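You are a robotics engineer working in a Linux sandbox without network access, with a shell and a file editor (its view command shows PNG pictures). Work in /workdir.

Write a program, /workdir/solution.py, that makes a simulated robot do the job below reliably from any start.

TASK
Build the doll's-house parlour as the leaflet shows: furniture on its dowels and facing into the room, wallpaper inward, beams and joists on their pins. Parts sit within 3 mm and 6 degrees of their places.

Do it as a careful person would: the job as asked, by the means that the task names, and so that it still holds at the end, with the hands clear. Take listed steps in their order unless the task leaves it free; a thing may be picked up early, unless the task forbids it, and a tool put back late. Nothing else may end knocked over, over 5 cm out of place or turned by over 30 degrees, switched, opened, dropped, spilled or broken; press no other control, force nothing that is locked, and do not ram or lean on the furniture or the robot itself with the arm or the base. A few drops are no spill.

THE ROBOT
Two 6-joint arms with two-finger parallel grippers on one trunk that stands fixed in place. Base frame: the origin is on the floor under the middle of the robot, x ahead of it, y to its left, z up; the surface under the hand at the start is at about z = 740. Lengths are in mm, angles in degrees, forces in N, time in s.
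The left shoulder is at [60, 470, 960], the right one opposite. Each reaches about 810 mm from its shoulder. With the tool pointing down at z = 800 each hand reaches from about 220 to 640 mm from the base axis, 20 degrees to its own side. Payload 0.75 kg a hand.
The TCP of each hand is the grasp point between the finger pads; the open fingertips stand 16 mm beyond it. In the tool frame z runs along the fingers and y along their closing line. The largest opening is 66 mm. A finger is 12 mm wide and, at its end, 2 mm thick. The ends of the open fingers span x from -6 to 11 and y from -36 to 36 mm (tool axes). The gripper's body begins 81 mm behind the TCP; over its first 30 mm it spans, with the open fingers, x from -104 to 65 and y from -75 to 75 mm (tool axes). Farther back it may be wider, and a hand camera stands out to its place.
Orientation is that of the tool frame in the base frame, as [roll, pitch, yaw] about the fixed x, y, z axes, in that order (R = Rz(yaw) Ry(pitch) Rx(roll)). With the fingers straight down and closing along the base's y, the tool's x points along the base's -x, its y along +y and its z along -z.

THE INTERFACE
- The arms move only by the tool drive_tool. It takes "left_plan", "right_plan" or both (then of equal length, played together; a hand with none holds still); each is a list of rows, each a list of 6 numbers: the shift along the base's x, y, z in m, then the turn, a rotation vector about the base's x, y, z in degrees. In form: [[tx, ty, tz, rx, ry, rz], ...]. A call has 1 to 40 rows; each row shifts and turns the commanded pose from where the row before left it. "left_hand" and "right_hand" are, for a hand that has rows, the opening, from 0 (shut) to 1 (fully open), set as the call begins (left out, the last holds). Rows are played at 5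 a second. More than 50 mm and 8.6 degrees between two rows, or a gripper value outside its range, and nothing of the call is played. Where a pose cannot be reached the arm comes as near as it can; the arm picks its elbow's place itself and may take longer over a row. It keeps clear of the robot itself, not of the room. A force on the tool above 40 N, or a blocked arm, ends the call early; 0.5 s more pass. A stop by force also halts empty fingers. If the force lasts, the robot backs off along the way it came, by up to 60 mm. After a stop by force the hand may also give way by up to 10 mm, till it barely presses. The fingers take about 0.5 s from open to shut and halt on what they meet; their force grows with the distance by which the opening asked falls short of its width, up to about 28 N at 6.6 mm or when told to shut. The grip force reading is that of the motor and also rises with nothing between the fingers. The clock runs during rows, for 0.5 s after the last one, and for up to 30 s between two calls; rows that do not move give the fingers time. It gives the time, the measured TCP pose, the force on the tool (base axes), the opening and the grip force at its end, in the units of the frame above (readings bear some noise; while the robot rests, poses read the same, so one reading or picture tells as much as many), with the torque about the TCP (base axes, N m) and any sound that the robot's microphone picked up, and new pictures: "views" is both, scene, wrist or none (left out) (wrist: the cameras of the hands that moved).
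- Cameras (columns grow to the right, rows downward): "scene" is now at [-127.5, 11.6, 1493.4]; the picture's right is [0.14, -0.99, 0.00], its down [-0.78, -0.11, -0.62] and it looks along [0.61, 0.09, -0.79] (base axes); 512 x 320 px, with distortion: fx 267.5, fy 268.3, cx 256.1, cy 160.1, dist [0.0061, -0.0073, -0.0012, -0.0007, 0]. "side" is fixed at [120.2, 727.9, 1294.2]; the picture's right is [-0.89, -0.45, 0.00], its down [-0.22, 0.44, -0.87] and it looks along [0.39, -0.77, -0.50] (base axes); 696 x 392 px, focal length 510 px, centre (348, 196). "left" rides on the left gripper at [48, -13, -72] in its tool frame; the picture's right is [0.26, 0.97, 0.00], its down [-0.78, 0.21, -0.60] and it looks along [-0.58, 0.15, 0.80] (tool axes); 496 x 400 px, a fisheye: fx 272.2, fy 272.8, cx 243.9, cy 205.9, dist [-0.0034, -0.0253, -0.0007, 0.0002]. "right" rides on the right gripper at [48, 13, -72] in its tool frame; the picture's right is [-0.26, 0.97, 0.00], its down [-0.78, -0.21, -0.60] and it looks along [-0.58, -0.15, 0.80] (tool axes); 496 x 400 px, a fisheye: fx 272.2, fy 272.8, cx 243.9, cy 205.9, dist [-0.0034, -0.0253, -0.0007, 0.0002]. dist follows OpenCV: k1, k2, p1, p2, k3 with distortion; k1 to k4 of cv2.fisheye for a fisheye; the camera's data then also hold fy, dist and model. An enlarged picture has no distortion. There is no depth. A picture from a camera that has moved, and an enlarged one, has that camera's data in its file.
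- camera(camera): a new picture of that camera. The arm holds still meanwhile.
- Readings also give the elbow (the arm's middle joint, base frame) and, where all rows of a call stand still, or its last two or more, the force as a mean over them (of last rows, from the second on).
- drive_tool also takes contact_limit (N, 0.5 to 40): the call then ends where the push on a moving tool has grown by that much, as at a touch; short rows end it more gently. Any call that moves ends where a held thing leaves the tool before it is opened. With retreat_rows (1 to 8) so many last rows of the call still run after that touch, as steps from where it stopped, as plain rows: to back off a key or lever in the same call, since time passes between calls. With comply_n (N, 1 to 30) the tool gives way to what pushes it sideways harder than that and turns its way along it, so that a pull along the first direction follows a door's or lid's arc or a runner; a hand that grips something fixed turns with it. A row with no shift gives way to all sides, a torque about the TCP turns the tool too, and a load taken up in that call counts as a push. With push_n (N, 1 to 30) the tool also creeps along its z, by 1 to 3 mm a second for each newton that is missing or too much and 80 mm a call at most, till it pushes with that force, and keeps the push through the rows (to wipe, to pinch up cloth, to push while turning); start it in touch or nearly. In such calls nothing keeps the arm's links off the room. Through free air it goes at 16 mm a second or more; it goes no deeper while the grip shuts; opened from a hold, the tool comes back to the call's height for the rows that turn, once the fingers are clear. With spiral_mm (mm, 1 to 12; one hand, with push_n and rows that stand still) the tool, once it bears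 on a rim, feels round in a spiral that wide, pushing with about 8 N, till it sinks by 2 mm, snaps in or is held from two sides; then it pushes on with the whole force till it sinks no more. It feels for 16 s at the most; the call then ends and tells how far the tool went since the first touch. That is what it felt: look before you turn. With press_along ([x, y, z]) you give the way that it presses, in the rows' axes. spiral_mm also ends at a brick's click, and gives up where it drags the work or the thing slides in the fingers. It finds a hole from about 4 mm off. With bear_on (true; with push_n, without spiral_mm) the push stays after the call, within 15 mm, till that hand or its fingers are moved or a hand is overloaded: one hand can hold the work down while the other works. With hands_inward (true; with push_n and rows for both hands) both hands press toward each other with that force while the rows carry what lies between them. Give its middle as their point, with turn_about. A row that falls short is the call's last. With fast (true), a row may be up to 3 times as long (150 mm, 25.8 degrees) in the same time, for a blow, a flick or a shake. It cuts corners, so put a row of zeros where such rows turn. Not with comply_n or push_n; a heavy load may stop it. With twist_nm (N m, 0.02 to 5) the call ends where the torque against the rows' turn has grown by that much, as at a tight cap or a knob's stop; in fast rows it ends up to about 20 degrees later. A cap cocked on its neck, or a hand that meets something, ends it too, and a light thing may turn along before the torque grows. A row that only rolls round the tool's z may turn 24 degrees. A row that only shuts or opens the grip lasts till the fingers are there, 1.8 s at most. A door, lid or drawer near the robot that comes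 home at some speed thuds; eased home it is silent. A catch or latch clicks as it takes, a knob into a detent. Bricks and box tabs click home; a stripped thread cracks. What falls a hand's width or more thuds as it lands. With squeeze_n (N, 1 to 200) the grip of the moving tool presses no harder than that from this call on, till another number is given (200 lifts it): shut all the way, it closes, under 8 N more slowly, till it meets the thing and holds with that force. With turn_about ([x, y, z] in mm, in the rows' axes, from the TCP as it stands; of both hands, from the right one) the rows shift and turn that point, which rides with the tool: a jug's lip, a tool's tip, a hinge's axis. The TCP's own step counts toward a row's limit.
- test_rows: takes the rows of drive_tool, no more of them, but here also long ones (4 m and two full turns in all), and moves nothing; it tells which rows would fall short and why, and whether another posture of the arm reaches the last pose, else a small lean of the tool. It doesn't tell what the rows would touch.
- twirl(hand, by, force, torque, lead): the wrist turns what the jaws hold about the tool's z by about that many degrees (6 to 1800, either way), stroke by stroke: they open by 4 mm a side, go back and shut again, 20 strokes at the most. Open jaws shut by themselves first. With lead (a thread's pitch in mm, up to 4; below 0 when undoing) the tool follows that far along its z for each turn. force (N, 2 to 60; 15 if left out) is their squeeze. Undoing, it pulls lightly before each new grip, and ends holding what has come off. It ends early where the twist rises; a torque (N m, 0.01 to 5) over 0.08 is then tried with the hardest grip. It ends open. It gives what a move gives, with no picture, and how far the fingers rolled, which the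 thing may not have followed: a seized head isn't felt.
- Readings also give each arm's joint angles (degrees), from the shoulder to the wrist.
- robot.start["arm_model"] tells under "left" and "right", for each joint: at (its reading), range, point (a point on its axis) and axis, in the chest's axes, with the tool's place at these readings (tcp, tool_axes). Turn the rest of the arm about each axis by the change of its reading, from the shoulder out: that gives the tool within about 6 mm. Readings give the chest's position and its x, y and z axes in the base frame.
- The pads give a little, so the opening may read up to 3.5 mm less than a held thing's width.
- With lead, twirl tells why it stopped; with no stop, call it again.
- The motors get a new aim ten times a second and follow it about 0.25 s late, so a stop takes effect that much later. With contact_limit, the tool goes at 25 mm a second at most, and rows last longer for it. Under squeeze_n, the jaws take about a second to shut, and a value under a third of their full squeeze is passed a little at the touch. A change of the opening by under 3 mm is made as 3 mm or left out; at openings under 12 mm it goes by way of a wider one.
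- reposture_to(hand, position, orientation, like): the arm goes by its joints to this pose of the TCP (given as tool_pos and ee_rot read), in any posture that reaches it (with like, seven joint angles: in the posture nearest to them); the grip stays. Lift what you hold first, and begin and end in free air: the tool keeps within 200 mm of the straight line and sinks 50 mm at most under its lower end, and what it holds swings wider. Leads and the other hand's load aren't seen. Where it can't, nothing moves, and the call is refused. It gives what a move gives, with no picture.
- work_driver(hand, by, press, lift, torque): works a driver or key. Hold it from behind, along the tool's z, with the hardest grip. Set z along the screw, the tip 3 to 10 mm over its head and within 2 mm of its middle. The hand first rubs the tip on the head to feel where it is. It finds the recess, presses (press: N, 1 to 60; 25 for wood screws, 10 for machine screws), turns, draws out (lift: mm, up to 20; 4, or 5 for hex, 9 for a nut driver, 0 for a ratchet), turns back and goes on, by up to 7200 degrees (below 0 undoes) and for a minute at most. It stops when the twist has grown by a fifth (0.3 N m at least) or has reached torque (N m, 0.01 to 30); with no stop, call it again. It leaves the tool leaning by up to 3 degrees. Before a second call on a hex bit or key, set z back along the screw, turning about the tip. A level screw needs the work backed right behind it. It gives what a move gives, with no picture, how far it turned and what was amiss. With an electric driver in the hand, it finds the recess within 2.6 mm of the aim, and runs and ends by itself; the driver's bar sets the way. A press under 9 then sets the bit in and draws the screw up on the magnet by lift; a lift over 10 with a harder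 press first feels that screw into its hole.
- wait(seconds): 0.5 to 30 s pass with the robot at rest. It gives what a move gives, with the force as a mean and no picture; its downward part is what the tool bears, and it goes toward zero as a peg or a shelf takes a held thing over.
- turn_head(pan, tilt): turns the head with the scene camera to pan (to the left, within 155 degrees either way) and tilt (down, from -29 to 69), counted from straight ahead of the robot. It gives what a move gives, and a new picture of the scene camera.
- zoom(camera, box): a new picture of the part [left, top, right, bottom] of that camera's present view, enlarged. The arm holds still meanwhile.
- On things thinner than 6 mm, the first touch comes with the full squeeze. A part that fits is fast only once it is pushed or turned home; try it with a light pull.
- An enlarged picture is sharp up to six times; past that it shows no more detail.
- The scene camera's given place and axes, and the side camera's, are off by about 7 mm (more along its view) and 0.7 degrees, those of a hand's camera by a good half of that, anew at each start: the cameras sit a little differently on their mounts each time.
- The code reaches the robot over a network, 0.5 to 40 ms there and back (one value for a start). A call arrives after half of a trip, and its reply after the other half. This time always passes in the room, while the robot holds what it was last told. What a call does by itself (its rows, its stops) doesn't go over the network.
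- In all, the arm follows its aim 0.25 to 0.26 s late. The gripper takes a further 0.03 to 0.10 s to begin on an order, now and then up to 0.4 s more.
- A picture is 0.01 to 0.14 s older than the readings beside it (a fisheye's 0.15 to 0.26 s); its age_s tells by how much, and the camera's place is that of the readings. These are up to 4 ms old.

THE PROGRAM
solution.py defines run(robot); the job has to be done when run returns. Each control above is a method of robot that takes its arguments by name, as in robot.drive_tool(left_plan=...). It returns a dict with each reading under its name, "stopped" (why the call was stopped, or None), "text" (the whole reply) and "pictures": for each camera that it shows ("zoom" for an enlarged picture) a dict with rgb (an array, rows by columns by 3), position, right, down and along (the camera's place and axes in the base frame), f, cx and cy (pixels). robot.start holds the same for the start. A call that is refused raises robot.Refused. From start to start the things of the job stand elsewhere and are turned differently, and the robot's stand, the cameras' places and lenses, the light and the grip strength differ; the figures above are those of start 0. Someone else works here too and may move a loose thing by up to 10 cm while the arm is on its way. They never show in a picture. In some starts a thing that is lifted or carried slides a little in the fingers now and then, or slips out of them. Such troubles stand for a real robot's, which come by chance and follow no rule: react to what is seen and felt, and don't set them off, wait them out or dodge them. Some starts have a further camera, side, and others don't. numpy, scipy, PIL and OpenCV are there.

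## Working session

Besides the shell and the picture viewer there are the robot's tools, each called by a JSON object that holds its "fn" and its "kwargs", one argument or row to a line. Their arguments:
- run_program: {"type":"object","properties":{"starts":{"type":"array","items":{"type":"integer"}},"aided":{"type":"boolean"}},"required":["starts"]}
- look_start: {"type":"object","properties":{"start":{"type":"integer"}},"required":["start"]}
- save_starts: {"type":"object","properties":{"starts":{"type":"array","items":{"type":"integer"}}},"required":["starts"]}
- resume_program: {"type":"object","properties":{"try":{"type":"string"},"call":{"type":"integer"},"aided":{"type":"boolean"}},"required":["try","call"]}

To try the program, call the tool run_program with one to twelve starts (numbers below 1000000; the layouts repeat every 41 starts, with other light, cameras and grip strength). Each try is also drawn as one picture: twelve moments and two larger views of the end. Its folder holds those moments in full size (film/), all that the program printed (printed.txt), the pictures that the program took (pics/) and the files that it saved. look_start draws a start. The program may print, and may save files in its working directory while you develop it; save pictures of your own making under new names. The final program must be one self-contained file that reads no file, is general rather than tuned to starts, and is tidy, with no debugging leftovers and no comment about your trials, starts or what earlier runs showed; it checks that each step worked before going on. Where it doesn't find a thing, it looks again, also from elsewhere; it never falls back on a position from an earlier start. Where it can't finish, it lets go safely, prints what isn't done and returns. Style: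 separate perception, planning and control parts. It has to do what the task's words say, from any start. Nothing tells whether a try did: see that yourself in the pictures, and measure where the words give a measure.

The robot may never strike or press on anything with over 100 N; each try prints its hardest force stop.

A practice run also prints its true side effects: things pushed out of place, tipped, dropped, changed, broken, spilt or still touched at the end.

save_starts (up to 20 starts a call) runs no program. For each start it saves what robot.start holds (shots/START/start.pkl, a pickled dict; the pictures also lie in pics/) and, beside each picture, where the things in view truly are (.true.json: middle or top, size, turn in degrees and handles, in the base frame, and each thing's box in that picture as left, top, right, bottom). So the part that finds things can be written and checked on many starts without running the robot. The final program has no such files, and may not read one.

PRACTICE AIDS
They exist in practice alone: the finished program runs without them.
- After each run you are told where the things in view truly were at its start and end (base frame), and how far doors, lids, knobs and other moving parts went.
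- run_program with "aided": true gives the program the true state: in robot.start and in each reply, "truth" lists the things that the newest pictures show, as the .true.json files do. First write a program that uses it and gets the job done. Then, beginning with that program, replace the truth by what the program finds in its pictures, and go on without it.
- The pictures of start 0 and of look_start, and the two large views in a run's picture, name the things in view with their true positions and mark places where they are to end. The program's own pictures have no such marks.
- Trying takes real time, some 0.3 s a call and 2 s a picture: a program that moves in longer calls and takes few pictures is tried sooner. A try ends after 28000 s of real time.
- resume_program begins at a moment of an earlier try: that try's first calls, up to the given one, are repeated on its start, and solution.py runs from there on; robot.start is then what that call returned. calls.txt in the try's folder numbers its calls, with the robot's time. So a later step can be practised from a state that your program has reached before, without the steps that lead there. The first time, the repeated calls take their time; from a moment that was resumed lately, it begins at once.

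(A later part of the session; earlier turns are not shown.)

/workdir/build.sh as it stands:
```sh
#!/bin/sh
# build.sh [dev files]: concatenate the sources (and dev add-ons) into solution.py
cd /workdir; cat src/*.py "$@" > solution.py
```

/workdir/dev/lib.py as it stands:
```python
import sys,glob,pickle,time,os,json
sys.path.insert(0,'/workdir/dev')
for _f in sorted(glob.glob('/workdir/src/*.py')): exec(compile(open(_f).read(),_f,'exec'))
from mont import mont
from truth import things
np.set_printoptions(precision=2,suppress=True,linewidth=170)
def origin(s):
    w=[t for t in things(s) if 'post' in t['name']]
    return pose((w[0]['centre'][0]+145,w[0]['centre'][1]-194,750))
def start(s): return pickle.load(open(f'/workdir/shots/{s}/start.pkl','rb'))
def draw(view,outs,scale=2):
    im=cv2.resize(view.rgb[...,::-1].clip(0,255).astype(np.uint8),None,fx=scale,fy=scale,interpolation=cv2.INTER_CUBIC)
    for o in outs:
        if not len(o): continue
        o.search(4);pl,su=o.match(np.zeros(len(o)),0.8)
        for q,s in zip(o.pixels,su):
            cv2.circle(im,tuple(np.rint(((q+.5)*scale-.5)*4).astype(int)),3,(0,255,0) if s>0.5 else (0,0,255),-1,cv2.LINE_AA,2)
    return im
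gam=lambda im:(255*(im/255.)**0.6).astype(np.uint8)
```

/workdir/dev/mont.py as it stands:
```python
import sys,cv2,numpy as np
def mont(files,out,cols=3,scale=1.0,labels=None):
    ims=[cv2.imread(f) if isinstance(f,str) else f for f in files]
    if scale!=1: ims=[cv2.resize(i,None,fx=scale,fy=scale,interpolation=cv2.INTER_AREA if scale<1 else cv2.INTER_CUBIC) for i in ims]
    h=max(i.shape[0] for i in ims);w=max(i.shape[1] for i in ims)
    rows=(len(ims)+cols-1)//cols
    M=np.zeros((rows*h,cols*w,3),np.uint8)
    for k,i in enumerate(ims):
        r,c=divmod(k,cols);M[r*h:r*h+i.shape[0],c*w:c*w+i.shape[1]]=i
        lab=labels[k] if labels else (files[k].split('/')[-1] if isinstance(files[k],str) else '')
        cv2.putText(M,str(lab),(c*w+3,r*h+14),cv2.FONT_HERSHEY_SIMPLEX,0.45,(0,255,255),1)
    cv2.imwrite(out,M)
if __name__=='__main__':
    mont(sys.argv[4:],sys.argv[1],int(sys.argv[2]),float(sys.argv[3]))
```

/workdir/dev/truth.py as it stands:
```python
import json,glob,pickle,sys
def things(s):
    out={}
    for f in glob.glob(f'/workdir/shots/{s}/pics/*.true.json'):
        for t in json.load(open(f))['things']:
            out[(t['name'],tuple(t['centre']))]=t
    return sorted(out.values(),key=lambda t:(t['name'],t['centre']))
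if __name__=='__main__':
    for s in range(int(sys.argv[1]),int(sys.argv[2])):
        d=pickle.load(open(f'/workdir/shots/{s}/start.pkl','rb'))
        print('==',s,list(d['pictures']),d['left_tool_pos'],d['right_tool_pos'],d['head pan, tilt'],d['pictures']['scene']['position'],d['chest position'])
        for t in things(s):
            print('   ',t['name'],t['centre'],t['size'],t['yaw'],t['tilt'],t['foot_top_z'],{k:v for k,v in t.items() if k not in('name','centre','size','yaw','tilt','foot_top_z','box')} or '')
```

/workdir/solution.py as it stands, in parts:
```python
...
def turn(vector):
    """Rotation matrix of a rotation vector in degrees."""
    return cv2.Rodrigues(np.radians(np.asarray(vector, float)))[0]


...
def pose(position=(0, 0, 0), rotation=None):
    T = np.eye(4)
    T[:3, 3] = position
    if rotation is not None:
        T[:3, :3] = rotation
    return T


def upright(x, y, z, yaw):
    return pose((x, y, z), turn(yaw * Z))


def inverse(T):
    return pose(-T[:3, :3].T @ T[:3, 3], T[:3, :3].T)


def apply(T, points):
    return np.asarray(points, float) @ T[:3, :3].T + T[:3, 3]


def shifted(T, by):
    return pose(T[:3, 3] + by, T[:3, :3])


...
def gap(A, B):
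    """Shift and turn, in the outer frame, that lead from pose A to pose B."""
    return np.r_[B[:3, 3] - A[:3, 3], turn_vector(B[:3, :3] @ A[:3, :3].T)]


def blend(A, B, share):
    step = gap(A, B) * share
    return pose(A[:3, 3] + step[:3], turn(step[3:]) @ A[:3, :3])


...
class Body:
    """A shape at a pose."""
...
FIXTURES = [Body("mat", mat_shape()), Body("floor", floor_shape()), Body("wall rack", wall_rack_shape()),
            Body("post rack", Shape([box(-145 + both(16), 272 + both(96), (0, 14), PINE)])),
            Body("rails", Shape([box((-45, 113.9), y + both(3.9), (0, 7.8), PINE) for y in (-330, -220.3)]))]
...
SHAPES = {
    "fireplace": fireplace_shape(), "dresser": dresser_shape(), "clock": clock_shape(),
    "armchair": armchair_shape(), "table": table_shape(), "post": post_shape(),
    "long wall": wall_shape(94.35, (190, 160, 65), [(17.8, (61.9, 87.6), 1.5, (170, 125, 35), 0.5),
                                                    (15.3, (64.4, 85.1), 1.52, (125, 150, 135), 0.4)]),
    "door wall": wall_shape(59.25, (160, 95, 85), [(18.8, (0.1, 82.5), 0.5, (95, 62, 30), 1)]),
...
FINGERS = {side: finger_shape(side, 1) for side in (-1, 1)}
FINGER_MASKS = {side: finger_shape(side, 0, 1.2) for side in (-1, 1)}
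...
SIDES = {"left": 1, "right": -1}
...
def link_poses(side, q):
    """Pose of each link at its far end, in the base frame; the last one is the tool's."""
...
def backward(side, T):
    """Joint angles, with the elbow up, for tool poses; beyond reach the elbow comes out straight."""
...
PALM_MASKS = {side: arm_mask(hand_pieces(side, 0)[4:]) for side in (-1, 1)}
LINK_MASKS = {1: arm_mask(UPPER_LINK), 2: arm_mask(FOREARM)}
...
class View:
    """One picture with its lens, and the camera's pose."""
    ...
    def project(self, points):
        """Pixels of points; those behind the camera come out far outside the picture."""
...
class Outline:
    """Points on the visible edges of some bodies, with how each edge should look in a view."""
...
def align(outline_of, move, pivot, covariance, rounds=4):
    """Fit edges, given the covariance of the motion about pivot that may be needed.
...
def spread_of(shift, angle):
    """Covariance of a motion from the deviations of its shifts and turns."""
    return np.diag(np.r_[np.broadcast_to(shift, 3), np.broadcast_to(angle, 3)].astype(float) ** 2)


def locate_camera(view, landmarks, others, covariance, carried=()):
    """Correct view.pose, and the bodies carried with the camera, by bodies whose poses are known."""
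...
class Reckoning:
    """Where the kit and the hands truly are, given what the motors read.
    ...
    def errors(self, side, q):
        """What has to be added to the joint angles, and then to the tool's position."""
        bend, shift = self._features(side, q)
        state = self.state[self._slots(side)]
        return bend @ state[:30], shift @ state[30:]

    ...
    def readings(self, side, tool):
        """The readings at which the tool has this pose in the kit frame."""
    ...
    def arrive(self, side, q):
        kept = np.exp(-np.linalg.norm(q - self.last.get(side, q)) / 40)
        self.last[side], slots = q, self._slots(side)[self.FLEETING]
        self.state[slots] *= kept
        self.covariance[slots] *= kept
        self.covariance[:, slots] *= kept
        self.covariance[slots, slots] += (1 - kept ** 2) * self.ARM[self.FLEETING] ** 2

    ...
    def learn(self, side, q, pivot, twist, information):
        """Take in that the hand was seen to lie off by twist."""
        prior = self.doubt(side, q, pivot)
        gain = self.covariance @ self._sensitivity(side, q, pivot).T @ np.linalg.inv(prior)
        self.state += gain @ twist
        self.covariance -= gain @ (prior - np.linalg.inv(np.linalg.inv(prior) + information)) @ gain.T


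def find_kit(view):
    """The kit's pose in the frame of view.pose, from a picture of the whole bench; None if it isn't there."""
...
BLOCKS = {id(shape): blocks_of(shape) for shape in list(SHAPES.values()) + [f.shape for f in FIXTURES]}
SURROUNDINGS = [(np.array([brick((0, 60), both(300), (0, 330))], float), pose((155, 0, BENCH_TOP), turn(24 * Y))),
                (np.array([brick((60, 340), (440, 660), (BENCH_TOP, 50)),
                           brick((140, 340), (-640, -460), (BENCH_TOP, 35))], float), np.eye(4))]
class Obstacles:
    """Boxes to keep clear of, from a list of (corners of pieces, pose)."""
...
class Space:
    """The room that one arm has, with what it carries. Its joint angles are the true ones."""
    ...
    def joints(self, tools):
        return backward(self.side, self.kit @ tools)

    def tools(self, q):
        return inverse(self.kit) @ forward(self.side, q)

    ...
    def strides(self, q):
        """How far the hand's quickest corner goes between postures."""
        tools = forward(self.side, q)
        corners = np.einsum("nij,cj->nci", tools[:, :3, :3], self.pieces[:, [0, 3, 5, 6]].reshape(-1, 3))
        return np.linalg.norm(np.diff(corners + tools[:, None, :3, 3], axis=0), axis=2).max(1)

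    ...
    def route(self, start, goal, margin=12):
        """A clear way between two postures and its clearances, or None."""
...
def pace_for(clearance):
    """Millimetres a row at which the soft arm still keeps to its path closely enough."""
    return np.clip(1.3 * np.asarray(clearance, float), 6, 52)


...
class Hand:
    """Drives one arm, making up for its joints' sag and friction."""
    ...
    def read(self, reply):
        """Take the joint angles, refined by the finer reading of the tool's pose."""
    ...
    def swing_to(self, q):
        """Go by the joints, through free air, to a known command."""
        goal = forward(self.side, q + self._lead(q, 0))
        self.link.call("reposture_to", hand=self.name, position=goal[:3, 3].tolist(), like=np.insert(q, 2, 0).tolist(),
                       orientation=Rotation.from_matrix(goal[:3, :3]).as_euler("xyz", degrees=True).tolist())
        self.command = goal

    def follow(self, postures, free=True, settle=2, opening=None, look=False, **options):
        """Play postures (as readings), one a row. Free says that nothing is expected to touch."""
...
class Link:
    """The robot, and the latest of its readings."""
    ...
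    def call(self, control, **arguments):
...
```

View /workdir/v/m.png

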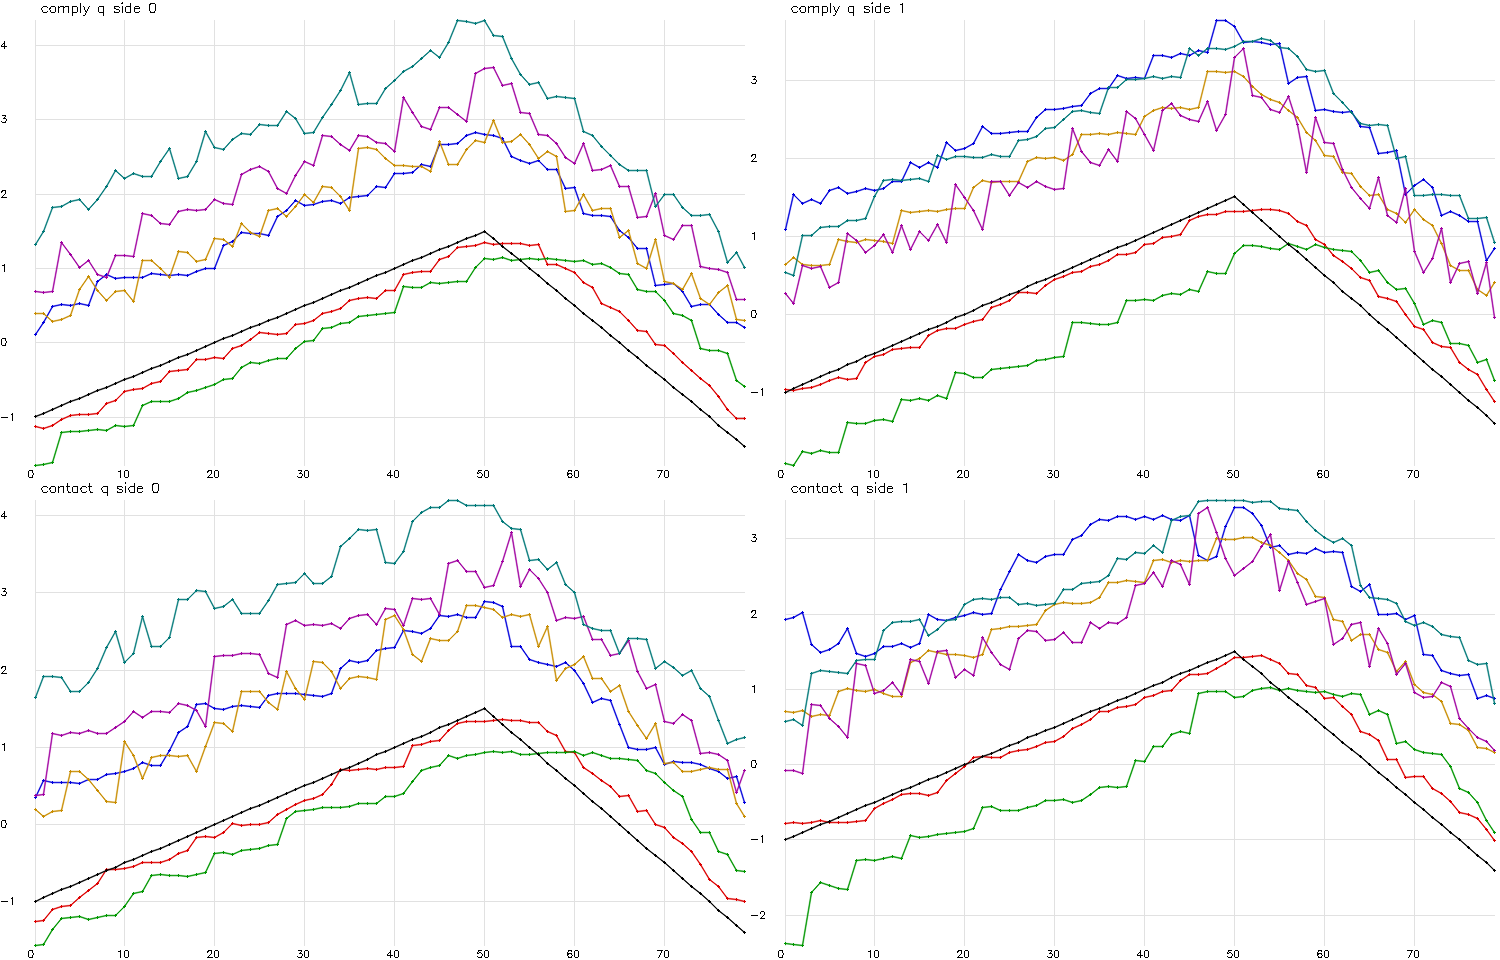

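```bash
cd /workdir; cat > src/23_world.py <<'E'


class Part(Body):
    """A loose part: where it is, how surely, and which hand holds it."""

    def __init__(self, kind, at, doubt):
        super().__init__(kind, SHAPES[kind], at)
        self.doubt, self.holder, self.grip, self.place = doubt, None, None, None


class World:
    """What is known of the bench and the arms, in the kit frame."""

    def __init__(self, kit, hands):
        self.reckoning, self.hands, self.parts = Reckoning(kit), hands, []

    def tool(self, hand):
        return self.reckoning.tool(hand.side, hand.q)

    def links(self, hand):
        bend, shift = self.reckoning.errors(hand.side, hand.q)
        return inverse(self.reckoning.kit) @ pose(shift) @ link_poses(hand.side, hand.q + bend)

    def other(self, hand):
        return next(h for h in self.hands if h is not hand)

    def load(self, hand):
        return next((part for part in self.parts if part.holder is hand), None)

    def refresh(self, _reply=None):
        for hand in self.hands:
            self.reckoning.arrive(hand.side, hand.q)
        for part in self.parts:
            if part.holder:
                part.pose = self.tool(part.holder) @ part.grip

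    def attach(self, part, hand):
        part.holder, part.grip = hand, inverse(self.tool(hand)) @ part.pose

    def finger_masks(self, hand):
        tool = self.tool(hand)
        return [Body("finger", FINGER_MASKS[s], tool @ pose((0, s * hand.opening / 2, 0))) for s in (-1, 1)]

    def arm_masks(self, hand):
        links = self.links(hand)
        return (self.finger_masks(hand) + [Body("palm", PALM_MASKS[hand.side], links[5])]
                + [Body("link", shape, links[k]) for k, shape in LINK_MASKS.items()])
E
cat > src/26_eyes.py <<'E'


class Eyes:
    """Takes pictures, and corrects the world by them."""

    def __init__(self, link, world):
        self.link, self.world = link, world
        self.head, self.head_view = None, None
        self.mounts = {}

    def calibrate(self, hand, replies):
        """Find how a hand's camera sits on it, from pictures of its fingers at several openings."""
        views = [View(reply["pictures"][hand.name]) for reply in replies]
        given = inverse(hand.read_tool) @ views[-1].read_pose
        fingers = [[Body("finger", FINGERS[s], pose((0, s * reply[hand.name + "_opening"] / 2, 0))) for s in (-1, 1)]
                   for reply in replies]
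        for view in views:
            view.pose = given

        def move(M):
            for view in views:
                view.pose = inverse(M) @ view.pose

        fit = align(lambda: [Outline(v, f, (), 3) for v, f in zip(views, fingers)], move, given[:3, 3], spread_of(4, 0.4), 6)
        if fit is None or fit.share < 0.4:
            return False
        self.mounts[hand] = views[0].pose @ inverse(given)
        return True

    def from_hand(self, hand, reply=None):
        """A view from a hand's camera, set right by the fixtures in it; this also corrects the reckoning."""
        world = self.world
        reply = reply or self.link.call("camera", camera=hand.name)
        view = View(reply["pictures"].get(hand.name) or reply["pictures"]["zoom"])
        view.pose = before = world.tool(hand) @ self.mounts.get(hand, np.eye(4)) @ inverse(hand.read_tool) @ view.read_pose
        load, pivot = world.load(hand), before[:3, 3]
        carried = world.finger_masks(hand) + ([Body(load.name, load.shape, load.pose)] if load else [])
        others = [p for p in world.parts if p is not load] + world.arm_masks(world.other(hand))
        doubt = world.reckoning.doubt(hand.side, hand.q, pivot)
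        fit = locate_camera(view, FIXTURES, others, doubt + spread_of(0.1, 0.01), carried)
        view.fit = fit
        if fit is None or fit.count < 20 or fit.share < 0.3:
            view.pose = before
        else:
            world.reckoning.learn(hand.side, hand.q, pivot, gap(before, view.pose), fit.information / 8)
            world.refresh()
        view.masks = world.finger_masks(hand) + world.arm_masks(world.other(hand))
        return view

    def measure(self, part, views, doubt=None):
        """Correct a part's pose by some views. Returns the Fit, or None if they don't show the part there."""
        world, before = self.world, part.pose
        rest = FIXTURES + [p for p in world.parts if p is not part]

        def move(M):
            part.pose = M @ part.pose

        fit = align(lambda: [Outline(v, [part], rest + v.masks, 3.0, 500) for v in views], move, part.middle,
                    part.doubt if doubt is None else doubt)
        if fit is None or fit.count < 12 or fit.share < 0.35:
            part.pose = before
            return None
        if part.holder:
            world.attach(part, part.holder)
        return fit
E
cat > dev/x3.py <<'E'

# ---------------- experiment ----------------
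import pickle,time
np.set_printoptions(precision=2,suppress=True,linewidth=170)
_log=open('log.txt','w')
def log(*a): print(*a,file=_log,flush=True)
def pointing(az,tilt,roll=0): return turn(az*Z)@turn(-tilt*Y)@np.diag([-1.,1,-1])@turn(roll*Z)
KINDS={'fireplace':'fireplace','dresser':'dresser','clock':'clock','armchair':'armchair','table':'table','post':'post','long wall':'long wall','door':'door wall','window':'window wall','beam':'beam','joist':'joist'}
def truth_parts(truth):
    w=min((t for t in truth if 'post' in t['name']),key=lambda t:t['centre'][1]);O=np.array([w['centre'][0]+145,w['centre'][1]-194,750.]);out=[]
    for t in truth:
        k=next(v for n,v in KINDS.items() if n in t['name']);R=turn(t['yaw']*Z)
        out.append(Part(k,pose(np.array(t['centre'])-O-R@SHAPES[k].middle,R),spread_of(2,2)))
    return out
class Lab:
    def __init__(s,robot):
        s.link=link=Link(robot);s.hands=hands=[Hand(link,n) for n in SIDES]
        for h in hands: link.listeners.append(h.read)
        for h in hands: h.swing_to(backward(h.side,pose((330,480*h.side,1040),pointing(0,0))))
        r=link.call('turn_head',pan=0,tilt=46);v=View(r['pictures']['scene']);K=find_kit(v)
        s.w=World(K,hands);link.listeners.append(s.w.refresh);s.e=Eyes(link,s.w);s.w.parts=truth_parts(r['truth']);s.rk=s.w.reckoning
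    def space(s,h,ignore=()):
        ld=s.w.load(h)
        ob=Obstacles([(BLOCKS[id(f.shape)],f.pose) for f in FIXTURES+[p for p in s.w.parts if p is not ld and p not in ignore]]+SURROUNDINGS)
        return Space(h.side,s.rk.kit,0,ob,h.opening,None if ld is None else apply(ld.grip,BLOCKS[id(ld.shape)]))
    def go(s,h,T,**kw):
        sp=s.space(h);way,clear=sp.route(sp.joints(s.w.tool(h)),sp.joints(T));rows=np.r_[0,np.cumsum(sp.strides(way)/pace_for(clear[1:]))]
        at=np.linspace(0,rows[-1],int(rows[-1])+2)[1:];qs=np.array([np.interp(at,rows,c) for c in way.T]).T
        r=h.follow([s.rk.readings(h.side,x) for x in sp.tools(qs)],**kw);log('go',len(qs),gap(T,s.w.tool(h)));return r
    def glide(s,h,T,step=5,**kw):
        A=s.w.tool(h);n=int(np.linalg.norm(gap(A,T)*(1,1,1,2,2,2))/step)+1
        r=h.follow([s.rk.readings(h.side,blend(A,T,(k+1)/n)) for k in range(n)],**kw);log('glide',n,gap(T,s.w.tool(h)),h.force);return r
    def look(s,h,r=None,part=None,doubt=None):
        b=s.w.tool(h);v=s.e.from_hand(h,r);log(' look',gap(b,s.w.tool(h)),v.fit and (round(v.fit.share,2),round(v.fit.count)))
        if part:
            b=part.pose;f=s.e.measure(part,[v],doubt);log('  part',gap(b,part.pose),f and (round(f.share,2),round(f.count),np.sqrt(np.diag(f.covariance))),'in tool',gap(np.eye(4),inverse(s.w.tool(h))@part.pose))
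        return v
    def calib(s,h):
        r=s.go(h,pose((-70,50*h.side,190),pointing(-25*h.side,25)),look=True)
        rs=[r]+[h.follow([],opening=o,settle=3,look=True) for o in(40,18)]
        log('calib',s.e.calibrate(h,rs),gap(np.eye(4),s.e.mounts[h]));s.look(h,rs[-1])
        s.look(h,s.go(h,pose((-110,110*h.side,200),pointing(-70*h.side,30)),look=True,opening=50))
    def park(s,h): s.go(h,inverse(s.rk.kit)@pose((330,480*h.side,1040),pointing(0,0)))
def run(robot):
    L=Lab(robot);l,r=L.hands;w=L.w
    L.calib(r);L.park(r);L.calib(l)
    post=min((p for p in w.parts if p.name=='post'),key=lambda p:p.pose[1,3])
    R=pointing(0,65);c=post.pose[:3,3]+85*Z
    L.look(l,L.go(l,pose(c-60*R[:,2],R),look=True,opening=32),post)
    c=post.pose[:3,3]+85*Z
    for d in(-20,-14,-7,0,7,14,22,32):
        L.look(l,L.glide(l,pose(c+d*R[:,2],R),look=True),post)
        rr=l.follow([],opening=0,settle=6,look=True);log('depth',d,'opening',l.opening,rr['left_gripper_force'],l.force);L.look(l,rr,post)
        l.follow([],opening=32,settle=3)
    L.look(l,L.glide(l,pose(c-4*R[:,2],R),look=True),post)
    l.follow([],opening=0,settle=6);w.attach(post,l)
    L.look(l,L.glide(l,shifted(w.tool(l),30*Z),step=4,look=True),post)
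    T=pose((-120,60,190),pointing(-45,85))
    L.look(l,L.go(l,T,look=True),post)
    L.look(r,L.go(r,pose((-150,-70,110),pointing(75,70)),look=True),post)
    v=L.e.from_hand(r);px=v.project(post.pose[:3,3]);L.link.call('zoom',camera='right',box=[int(px[0]-40),int(px[1]-32),int(px[0]+40),int(px[1]+32)])
    L.park(r)
    S=upright(-65,100,18,-90);G=inverse(post.grip)
    L.look(l,L.go(l,shifted(S,25*Z)@G,look=True),post);G=inverse(post.grip)
    L.look(l,L.glide(l,shifted(S,14*Z)@G,look=True),post);G=inverse(post.grip)
    for k in range(12):
        L.glide(l,shifted(S,13*Z)@G);log('hover',gap(S,post.pose))
        L.glide(l,shifted(S,6*Z)@G,step=3,free=False);log('tap',gap(S,post.pose))
        if post.pose[2,3]<27: break
    L.look(l,L.glide(l,shifted(S,-3*Z)@G,step=3,free=False,look=True),post);log('down',gap(S,post.pose))
    rr=l.follow([],opening=30,settle=4,look=True);post.holder=None;L.look(l,rr,post);log('open',gap(S,post.pose))
    T=w.tool(l);L.look(l,L.glide(l,shifted(T,-40*T[:3,2]),look=True),post);log('end',gap(S,post.pose))
E
./build.sh dev/x3.py; python -c "
exec(open('/workdir/solution.py').read().split('# ---------------- experiment')[0])"
```

```text
(no output)
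```

{"fn": "run_program", "kwargs": {
  "starts": [0],
  "aided": true
}}

```text
start 0: the program crashed; ended at 86 s after 41 calls; force stops 0; side effects: rb post3 is still touched; picture: runs/016_start0/film.png
truly, at the start (base frame, mm): model fireplace middle [436.0, -81.0, 776.0], turned 46.0 degrees; model dresser middle [442.0, -399.0, 779.0], turned 26.0 degrees; model longcase clock middle [468.0, -332.0, 792.0], turned -90.0 degrees; round model table middle [380.0, -183.0, 766.0], turned -89.0 degrees; model armchair middle [444.0, -211.0, 772.0], turned -165.0 degrees; slotted corner post middle [415.0, 370.0, 819.0], turned -90.0 degrees; slotted corner post middle [415.0, 318.0, 819.0], turned -90.0 degrees; slotted corner post middle [415.0, 266.0, 819.0], turned -90.0 degrees; slotted corner post middle [415.0, 214.0, 819.0], turned -90.0 degrees; long wall panel middle [656.0, 292.0, 804.0], turned -90.0 degrees; window wall panel middle [587.0, 292.0, 804.0], turned -90.0 degrees; door wall panel middle [513.0, 292.0, 804.0], turned -90.0 degrees; long ceiling beam middle [662.0, -255.0, 767.0], turned -90.0 degrees; pale ceiling joist middle [566.0, -256.0, 762.0], turned -90.0 degrees; long ceiling beam middle [614.0, -255.0, 767.0], turned -90.0 degrees; pale ceiling joist middle [523.0, -255.0, 762.0], turned -90.0 degrees
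truly, at the end (base frame, mm): model fireplace middle [436.0, -81.0, 776.0], turned 46.0 degrees; model dresser middle [442.0, -399.0, 779.0], turned 26.0 degrees; model longcase clock middle [468.0, -332.0, 792.0], turned -90.0 degrees; round model table middle [380.0, -183.0, 766.0], turned -89.0 degrees; model armchair middle [444.0, -211.0, 772.0], turned -165.0 degrees; slotted corner post middle [415.0, 370.0, 819.0], turned -90.0 degrees; slotted corner post middle [415.0, 318.0, 819.0], turned -90.0 degrees; slotted corner post middle [415.0, 266.0, 819.0], turned -90.0 degrees; slotted corner post middle [451.0, 80.0, 909.0], turned -131.0 degrees; long wall panel middle [656.0, 292.0, 804.0], turned -90.0 degrees; window wall panel middle [587.0, 292.0, 804.0], turned -90.0 degrees; door wall panel middle [513.0, 292.0, 804.0], turned -90.0 degrees; long ceiling beam middle [662.0, -255.0, 767.0], turned -90.0 degrees; pale ceiling joist middle [566.0, -256.0, 762.0], turned -90.0 degrees; long ceiling beam middle [614.0, -255.0, 767.0], turned -90.0 degrees; pale ceiling joist middle [523.0, -255.0, 762.0], turned -90.0 degrees
Traceback (most recent call last):
  File "solution.py", line 1267, in run
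    L.look(l,L.go(l,T,look=True),post)
             ~~~~^^^^^^^^^^^^^^^
  File "solution.py", line 1237, in go
    r=h.follow([s.rk.readings(h.side,x) for x in sp.tools(qs)],**kw);log('go',len(qs),gap(T,s.w.tool(h)));return r
  File "solution.py", line 1188, in follow
    raise Trouble(f"the {self.name} arm stopped: {reply['stopped'] or 'out of reach'}")
<run_path>.Trouble: the left arm stopped: out of reach
```

```bash
cd /workdir; cat $(ls -d runs/*| tail -1)/log.txt
```

```text
go 11 [-3.02  3.01  2.5  -0.02  0.12  0.19]
calib True [ 2.77  3.53  1.92 -0.4  -0.18  0.09]
 look [ 14.81 -11.77  -7.98  -1.55   1.53   0.33] (np.float64(0.71), 530)
go 3 [ 2.15 -1.22 -2.09  0.03 -0.08 -0.12]
 look [ 0.46  3.05  0.04  0.76 -0.33  0.48] (np.float64(0.67), 509)
go 10 [ 2.82 -1.66 -0.49 -0.02 -0.02 -0.  ]
go 10 [-2.25 -2.37  0.03  0.07  0.14 -0.21]
calib True [-3.61  1.41 -0.65 -0.62 -0.36  0.22]
 look [ 0.97  0.28  1.18 -1.88  1.83  1.15] (np.float64(0.76), 576)
go 4 [ 1.95  2.54  1.32 -0.1  -0.18  0.33]
 look [ 0.67  0.2   0.55 -0.29  0.01  0.11] (np.float64(0.71), 530)
go 12 [-0.38  2.13 -0.76  0.15  0.1  -0.16]
 look [ 0.99  2.81  0.91  0.16 -0.1  -0.07] (np.float64(0.74), 398)
  part [-0.82  0.21 -0.88  0.13 -0.72 -0.24] (np.float64(0.43), 106, array([0.68, 0.18, 0.15, 0.11, 0.99, 0.98])) in tool [ 78.54  -5.14  95.07  87.72 -87.88 -55.31]
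glide 8 [ 0.29 -3.08 -0.46 -0.11  0.09 -0.36] [-0.3 -0.7 -0.9]
 look [-0.19  0.41 -0.24 -0.05  0.13  0.13] (np.float64(0.75), 348)
  part [ 5.57  1.32  1.5  -0.07  0.78  0.21] (np.float64(0.59), 237, array([0.33, 0.06, 0.18, 0.09, 0.52, 0.22])) in tool [ 72.49   4.34  60.21  87.25 -87.34 -55.17]
depth -20 opening 17.0 27.9 [-1.1 -0.1  0.5]
 look [-0.18  0.03  0.34 -0.01  0.05 -0.03] (np.float64(0.76), 347)
  part [ 0.21 -1.34  0.5   0.8   0.33 -3.89] (np.float64(0.51), 154, array([0.42, 0.05, 0.2 , 0.14, 0.78, 0.29])) in tool [ 72.21   1.69  60.41  90.96 -83.87 -56.99]
glide 2 [-0.56 -0.75 -1.13 -0.06  0.01 -0.03] [ 0.1 -0.6 -1.3]
 look [ 0.13 -0.09 -0.06 -0.02  0.03  0.06] (np.float64(0.75), 345)
  part [-0.37  0.06  0.35 -1.03  0.68 -0.98] (np.float64(0.49), 222, array([0.32, 0.04, 0.18, 0.08, 0.49, 0.25])) in tool [ 71.32   1.01  53.78  90.91 -83.46 -59.09]
depth -14 opening 16.8 27.7 [-0.5 -0.7  0. ]
 look [ 0.02  0.05  0.02 -0.02 -0.02 -0.11] (np.float64(0.76), 347)
  part [ 1.35  0.21  0.26  0.84 -0.85 -0.32] (np.float64(0.48), 153, array([0.41, 0.06, 0.27, 0.14, 0.75, 0.31])) in tool [ 70.9    1.45  54.68  91.75 -83.31 -57.91]
glide 2 [ 0.35  1.87 -0.07 -0.27  0.04  0.36] [-0.4  0.6 -0.4]
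 look [ 0.13 -0.35 -0.02  0.01 -0.   -0.03] (np.float64(0.76), 327)
  part [-0.16  0.13 -0.14 -0.54 -0.24 -0.17] (np.float64(0.51), 236, array([0.25, 0.03, 0.17, 0.06, 0.42, 0.21])) in tool [ 72.1   -0.83  47.42  92.52 -83.31 -58.41]
depth -7 opening 17.2 27.9 [-0.4  1.7  0.4]
 look [-0.07 -0.07  0.09  0.01 -0.01  0.03] (np.float64(0.75), 322)
  part [ 1.71  0.96  0.13 -0.85 -1.08  2.61] (np.float64(0.51), 205, array([0.28, 0.04, 0.18, 0.08, 0.47, 0.24])) in tool [ 71.87   0.75  48.79  90.63 -86.38 -56.99]
glide 2 [ 1.    0.05  0.49 -0.22 -0.17  0.24] [-0.1  0.5 -0.8]
 look [ 0.04 -0.14  0.13  0.02 -0.03 -0.03] (np.float64(0.76), 317)
  part [-1.75 -0.28  0.01  0.99  0.59  0.42] (np.float64(0.51), 233, array([0.23, 0.04, 0.16, 0.07, 0.37, 0.21])) in tool [ 73.03   1.42  39.82  89.95 -85.5  -56.34]
depth 0 opening 16.8 28.6 [-1.5  0.9  0.9]
 look [ 0.02  0.06 -0.01 -0.01  0.02  0.05] (np.float64(0.77), 318)
  part [ 0.86  0.29 -0.9  -0.12 -1.95  1.07] (np.float64(0.5), 205, array([0.22, 0.04, 0.15, 0.08, 0.39, 0.22])) in tool [ 73.63   1.8   40.86  90.43 -87.47 -54.61]
glide 2 [-0.32 -0.7   0.22 -0.17 -0.01  0.03] [ 0.4  0.9 -0.1]
 look [-0.2   0.04 -0.12  0.    0.01  0.01] (np.float64(0.77), 321)
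  part [-1.93 -0.57  2.6   0.02  2.17 -0.22] (np.float64(0.49), 224, array([0.21, 0.03, 0.22, 0.06, 0.32, 0.19])) in tool [ 70.66   1.66  32.58  89.   -86.22 -55.88]
depth 7 opening 16.8 28.4 [0.5 0.7 0.2]
 look [-0.06  0.03 -0.02 -0.01  0.01 -0.  ] (np.float64(0.77), 322)
  part [ 0.32  0.28 -2.06  0.41 -0.5   0.02] (np.float64(0.5), 217, array([0.2 , 0.03, 0.18, 0.07, 0.35, 0.21])) in tool [ 72.57   2.23  33.74  89.34 -86.33 -55.14]
glide 2 [-0.22 -0.88  0.39 -0.14  0.09 -0.05] [-0.5  0.  -0.8]
 look [ 0.08  0.04 -0.02 -0.05  0.    0.04] (np.float64(0.77), 319)
  part [ 0.67  0.35  0.57  0.32 -1.75  0.27] (np.float64(0.5), 234, array([0.16, 0.03, 0.17, 0.06, 0.26, 0.17])) in tool [ 71.94   2.49  26.99  90.52 -87.5  -53.49]
depth 14 opening 14.3 28.1 [-0.1  1.2  0.3]
 look [ 0.05  0.04  0.   -0.   -0.   -0.01] (np.float64(0.79), 326)
  part [-0.5  -0.43  0.16 -0.36  1.35 -0.23] (np.float64(0.52), 175, array([0.2 , 0.04, 0.32, 0.11, 0.44, 0.21])) in tool [ 72.13   2.07  26.41  89.68 -86.68 -54.83]
glide 2 [-0.21  0.78  0.26 -0.19 -0.05  0.16] [-1.6 -0.3 -0.3]
 look [-0.08  0.05  0.11 -0.02  0.01  0.03] (np.float64(0.76), 314)
  part [-2.12 -0.49 -1.72 -0.25  0.27  0.71] (np.float64(0.52), 244, array([0.13, 0.02, 0.16, 0.05, 0.22, 0.14])) in tool [ 74.48  -0.03  17.26  88.89 -86.9  -55.01]
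depth 22 opening 12.6 28.2 [-0.7  1.2  0.2]
 look [-0.02 -0.03  0.07 -0.    0.01  0.01] (np.float64(0.78), 322)
  part [-4.44 -1.39 -1.56 -1.38  0.77  1.9 ] (np.float64(0.64), 155, array([0.2 , 0.05, 0.45, 0.15, 0.53, 0.21])) in tool [ 77.97  -1.03  13.89  86.28 -88.49 -55.59]
glide 3 [-0.28 -0.09 -0.14  0.27 -0.04  0.07] [-0.8  0.3 -0.2]
 look [ 0.02 -0.28  0.03  0.03 -0.04 -0.06] (np.float64(0.76), 313)
  part [-0.83 -0.22  0.86  0.56  1.16  0.44] (np.float64(0.57), 256, array([0.09, 0.02, 0.18, 0.04, 0.16, 0.12])) in tool [ 76.9   -1.13   2.49  84.89 -88.01 -55.97]
depth 32 opening 10.5 28.0 [-2.5  1.9  0.3]
 look [-0.03  0.05 -0.06 -0.01  0.01  0.03] (np.float64(0.77), 316)
  part [ 1.09 -0.02 -1.34 -0.07 -1.22  0.29] (np.float64(0.64), 156, array([0.13, 0.04, 0.52, 0.15, 0.45, 0.16])) in tool [ 77.66  -0.92   3.97  85.57 -89.12 -55.05]
glide 8 [ 1.24 -1.04  1.36  0.01 -0.4  -0.16] [ 1.  -0.4  0.5]
 look [ 0.02  0.35 -0.25  0.06  0.01  0.01] (np.float64(0.76), 318)
  part [ 3.69  1.02  1.75  0.71 -0.18 -4.84] (np.float64(0.5), 230, array([0.24, 0.04, 0.16, 0.07, 0.39, 0.19])) in tool [ 76.54   0.48  41.37  89.81 -85.43 -57.06]
glide 8 [-0.2   0.41  0.17 -0.24  0.06  0.04] [ 0.4 -1.   0.4]
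 look [-0.19 -0.13  0.21 -0.07 -0.01  0.01] (np.float64(0.75), 221)
  part [ 2.08  0.6   0.38  0.58 -0.49 -1.33] (np.float64(0.51), 163, array([0.29, 0.05, 0.24, 0.11, 0.58, 0.25])) in tool [ 75.26   1.24  43.21  91.48 -84.54 -56.9 ]
```

```bash
cd /workdir; ls runs/016_start0/pics | grep png | tr '\n' ' '; python dev/mont.py v/m.png 3 1 runs/016_start0/pics/0{13,14,15,24,27,36}_left.png
```

```text
000_left.png 000_right.png 000_scene.png 000_side.png 003_scene.png 004_right.png 005_right.png 007_right.png 008_right.png 011_left.png 012_left.png 014_left.png 015_left.png 016_left.png 018_left.png 019_left.png 022_left.png 023_left.png 026_left.png 027_left.png 029_left.png 031_left.png 033_left.png 034_left.png 037_left.png 038_left.png 041_left.png 042_left.png 045_left.png 046_left.png 049_left.png 051_left.png 053_left.png [ WARN:0@0.008] global loadsave.cpp:275 findDecoder imread_('runs/016_start0/pics/013_left.png'): can't open/read file: check file path/integrity
[ WARN:0@0.022] global loadsave.cpp:275 findDecoder imread_('runs/016_start0/pics/024_left.png'): can't open/read file: check file path/integrity
[ WARN:0@0.028] global loadsave.cpp:275 findDecoder imread_('runs/016_start0/pics/036_left.png'): can't open/read file: check file path/integrity
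Traceback (most recent call last):
  File "/workdir/dev/mont.py", line 14, in <module>
    mont(sys.argv[4:],sys.argv[1],int(sys.argv[2]),float(sys.argv[3]))
    ~~~~^^^^^^^^^^^^^^^^^^^^^^^^^^^^^^^^^^^^^^^^^^^^^^^^^^^^^^^^^^^^^^
  File "/workdir/dev/mont.py", line 5, in mont
    h=max(i.shape[0] for i in ims);w=max(i.shape[1] for i in ims)
  File "/workdir/dev/mont.py", line 5, in <genexpr>
    h=max(i.shape[0] for i in ims);w=max(i.shape[1] for i in ims)
          ^^^^^^^
AttributeError: 'NoneType' object has no attribute 'shape'
```

View /workdir/v/m.png

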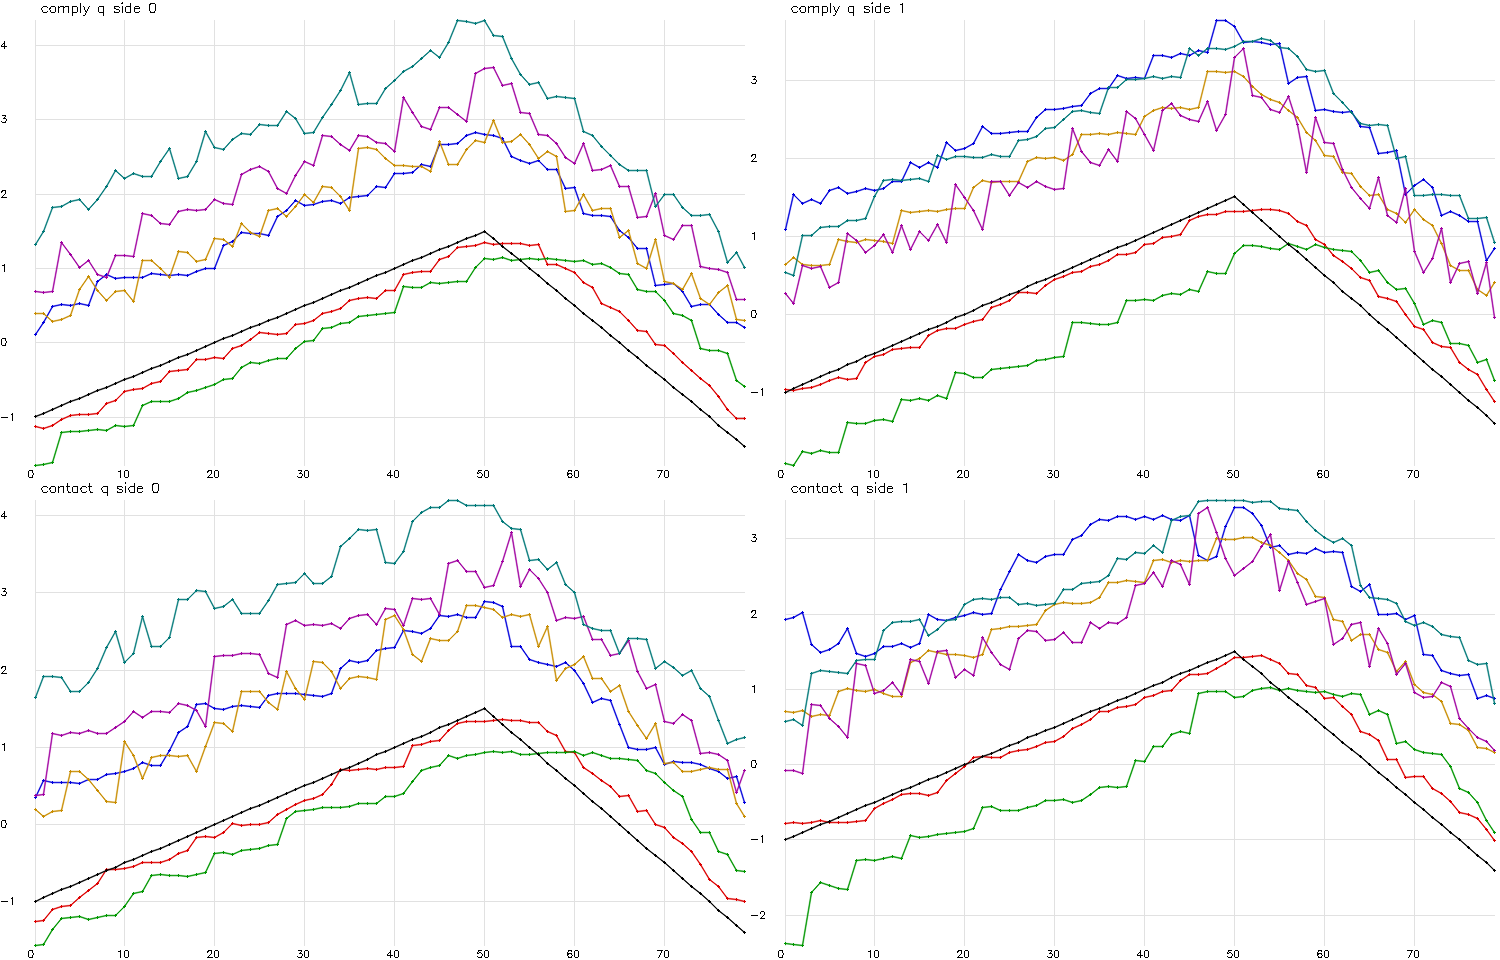

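```bash
cd /workdir; python dev/mont.py v/m.png 3 1 runs/016_start0/pics/0{18,19,22,27,51,53}_left.png
```

```text
(no output)
```

View /workdir/v/m.png

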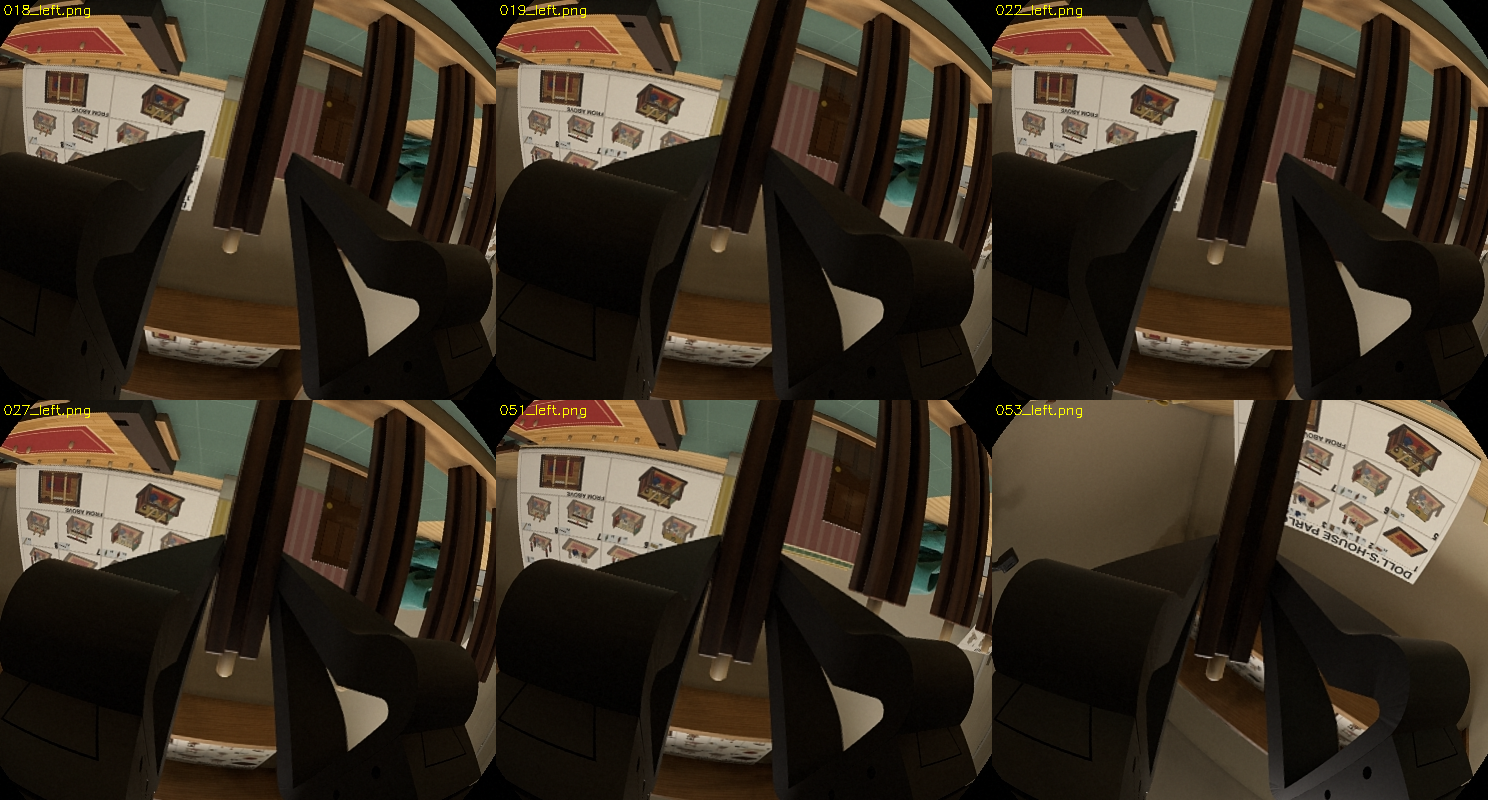

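```bash
cd /workdir; python - <<'E'
import sys;sys.path.insert(0,'dev')
from lib import *
def pointing(az,tilt,roll=0): return turn(az*Z)@turn(-tilt*Y)@np.diag([-1.,1,-1])@turn(roll*Z)
K=pose((560,20,750))
for T in[pose((-120,60,190),pointing(-45,85)),pose((-120,60,190),pointing(-45,65)),pose((-145,194,130),pointing(0,65))]: print(backward(1,K@T))
print(backward(-1,K@pose((-150,-70,110),pointing(75,70))),backward(-1,K@pose((-150,-70,110),pointing(75,55))))
E
grep -o "out of reach" -r runs/0*/printed.txt | head -3; grep -n "reach" dev/e*.py | head
```

```text
[  46.17   24.77  121.68 -178.51   51.47  179.17]
[  46.11   16.98  116.15 -176.76   18.15  177.39]
[  55.81   19.61  129.78 -106.58   51.46  147.42]
[  38.37   33.7   112.13  127.61   45.05 -151.74] [  40.41   29.19  107.5   101.81   28.37 -124.95]
runs/016_start0/printed.txt:out of reach
runs/016_start0/printed.txt:out of reach
dev/e5.py:10:        if r['stopped'] or 'reach' in r['text']: print(r['text'])
```

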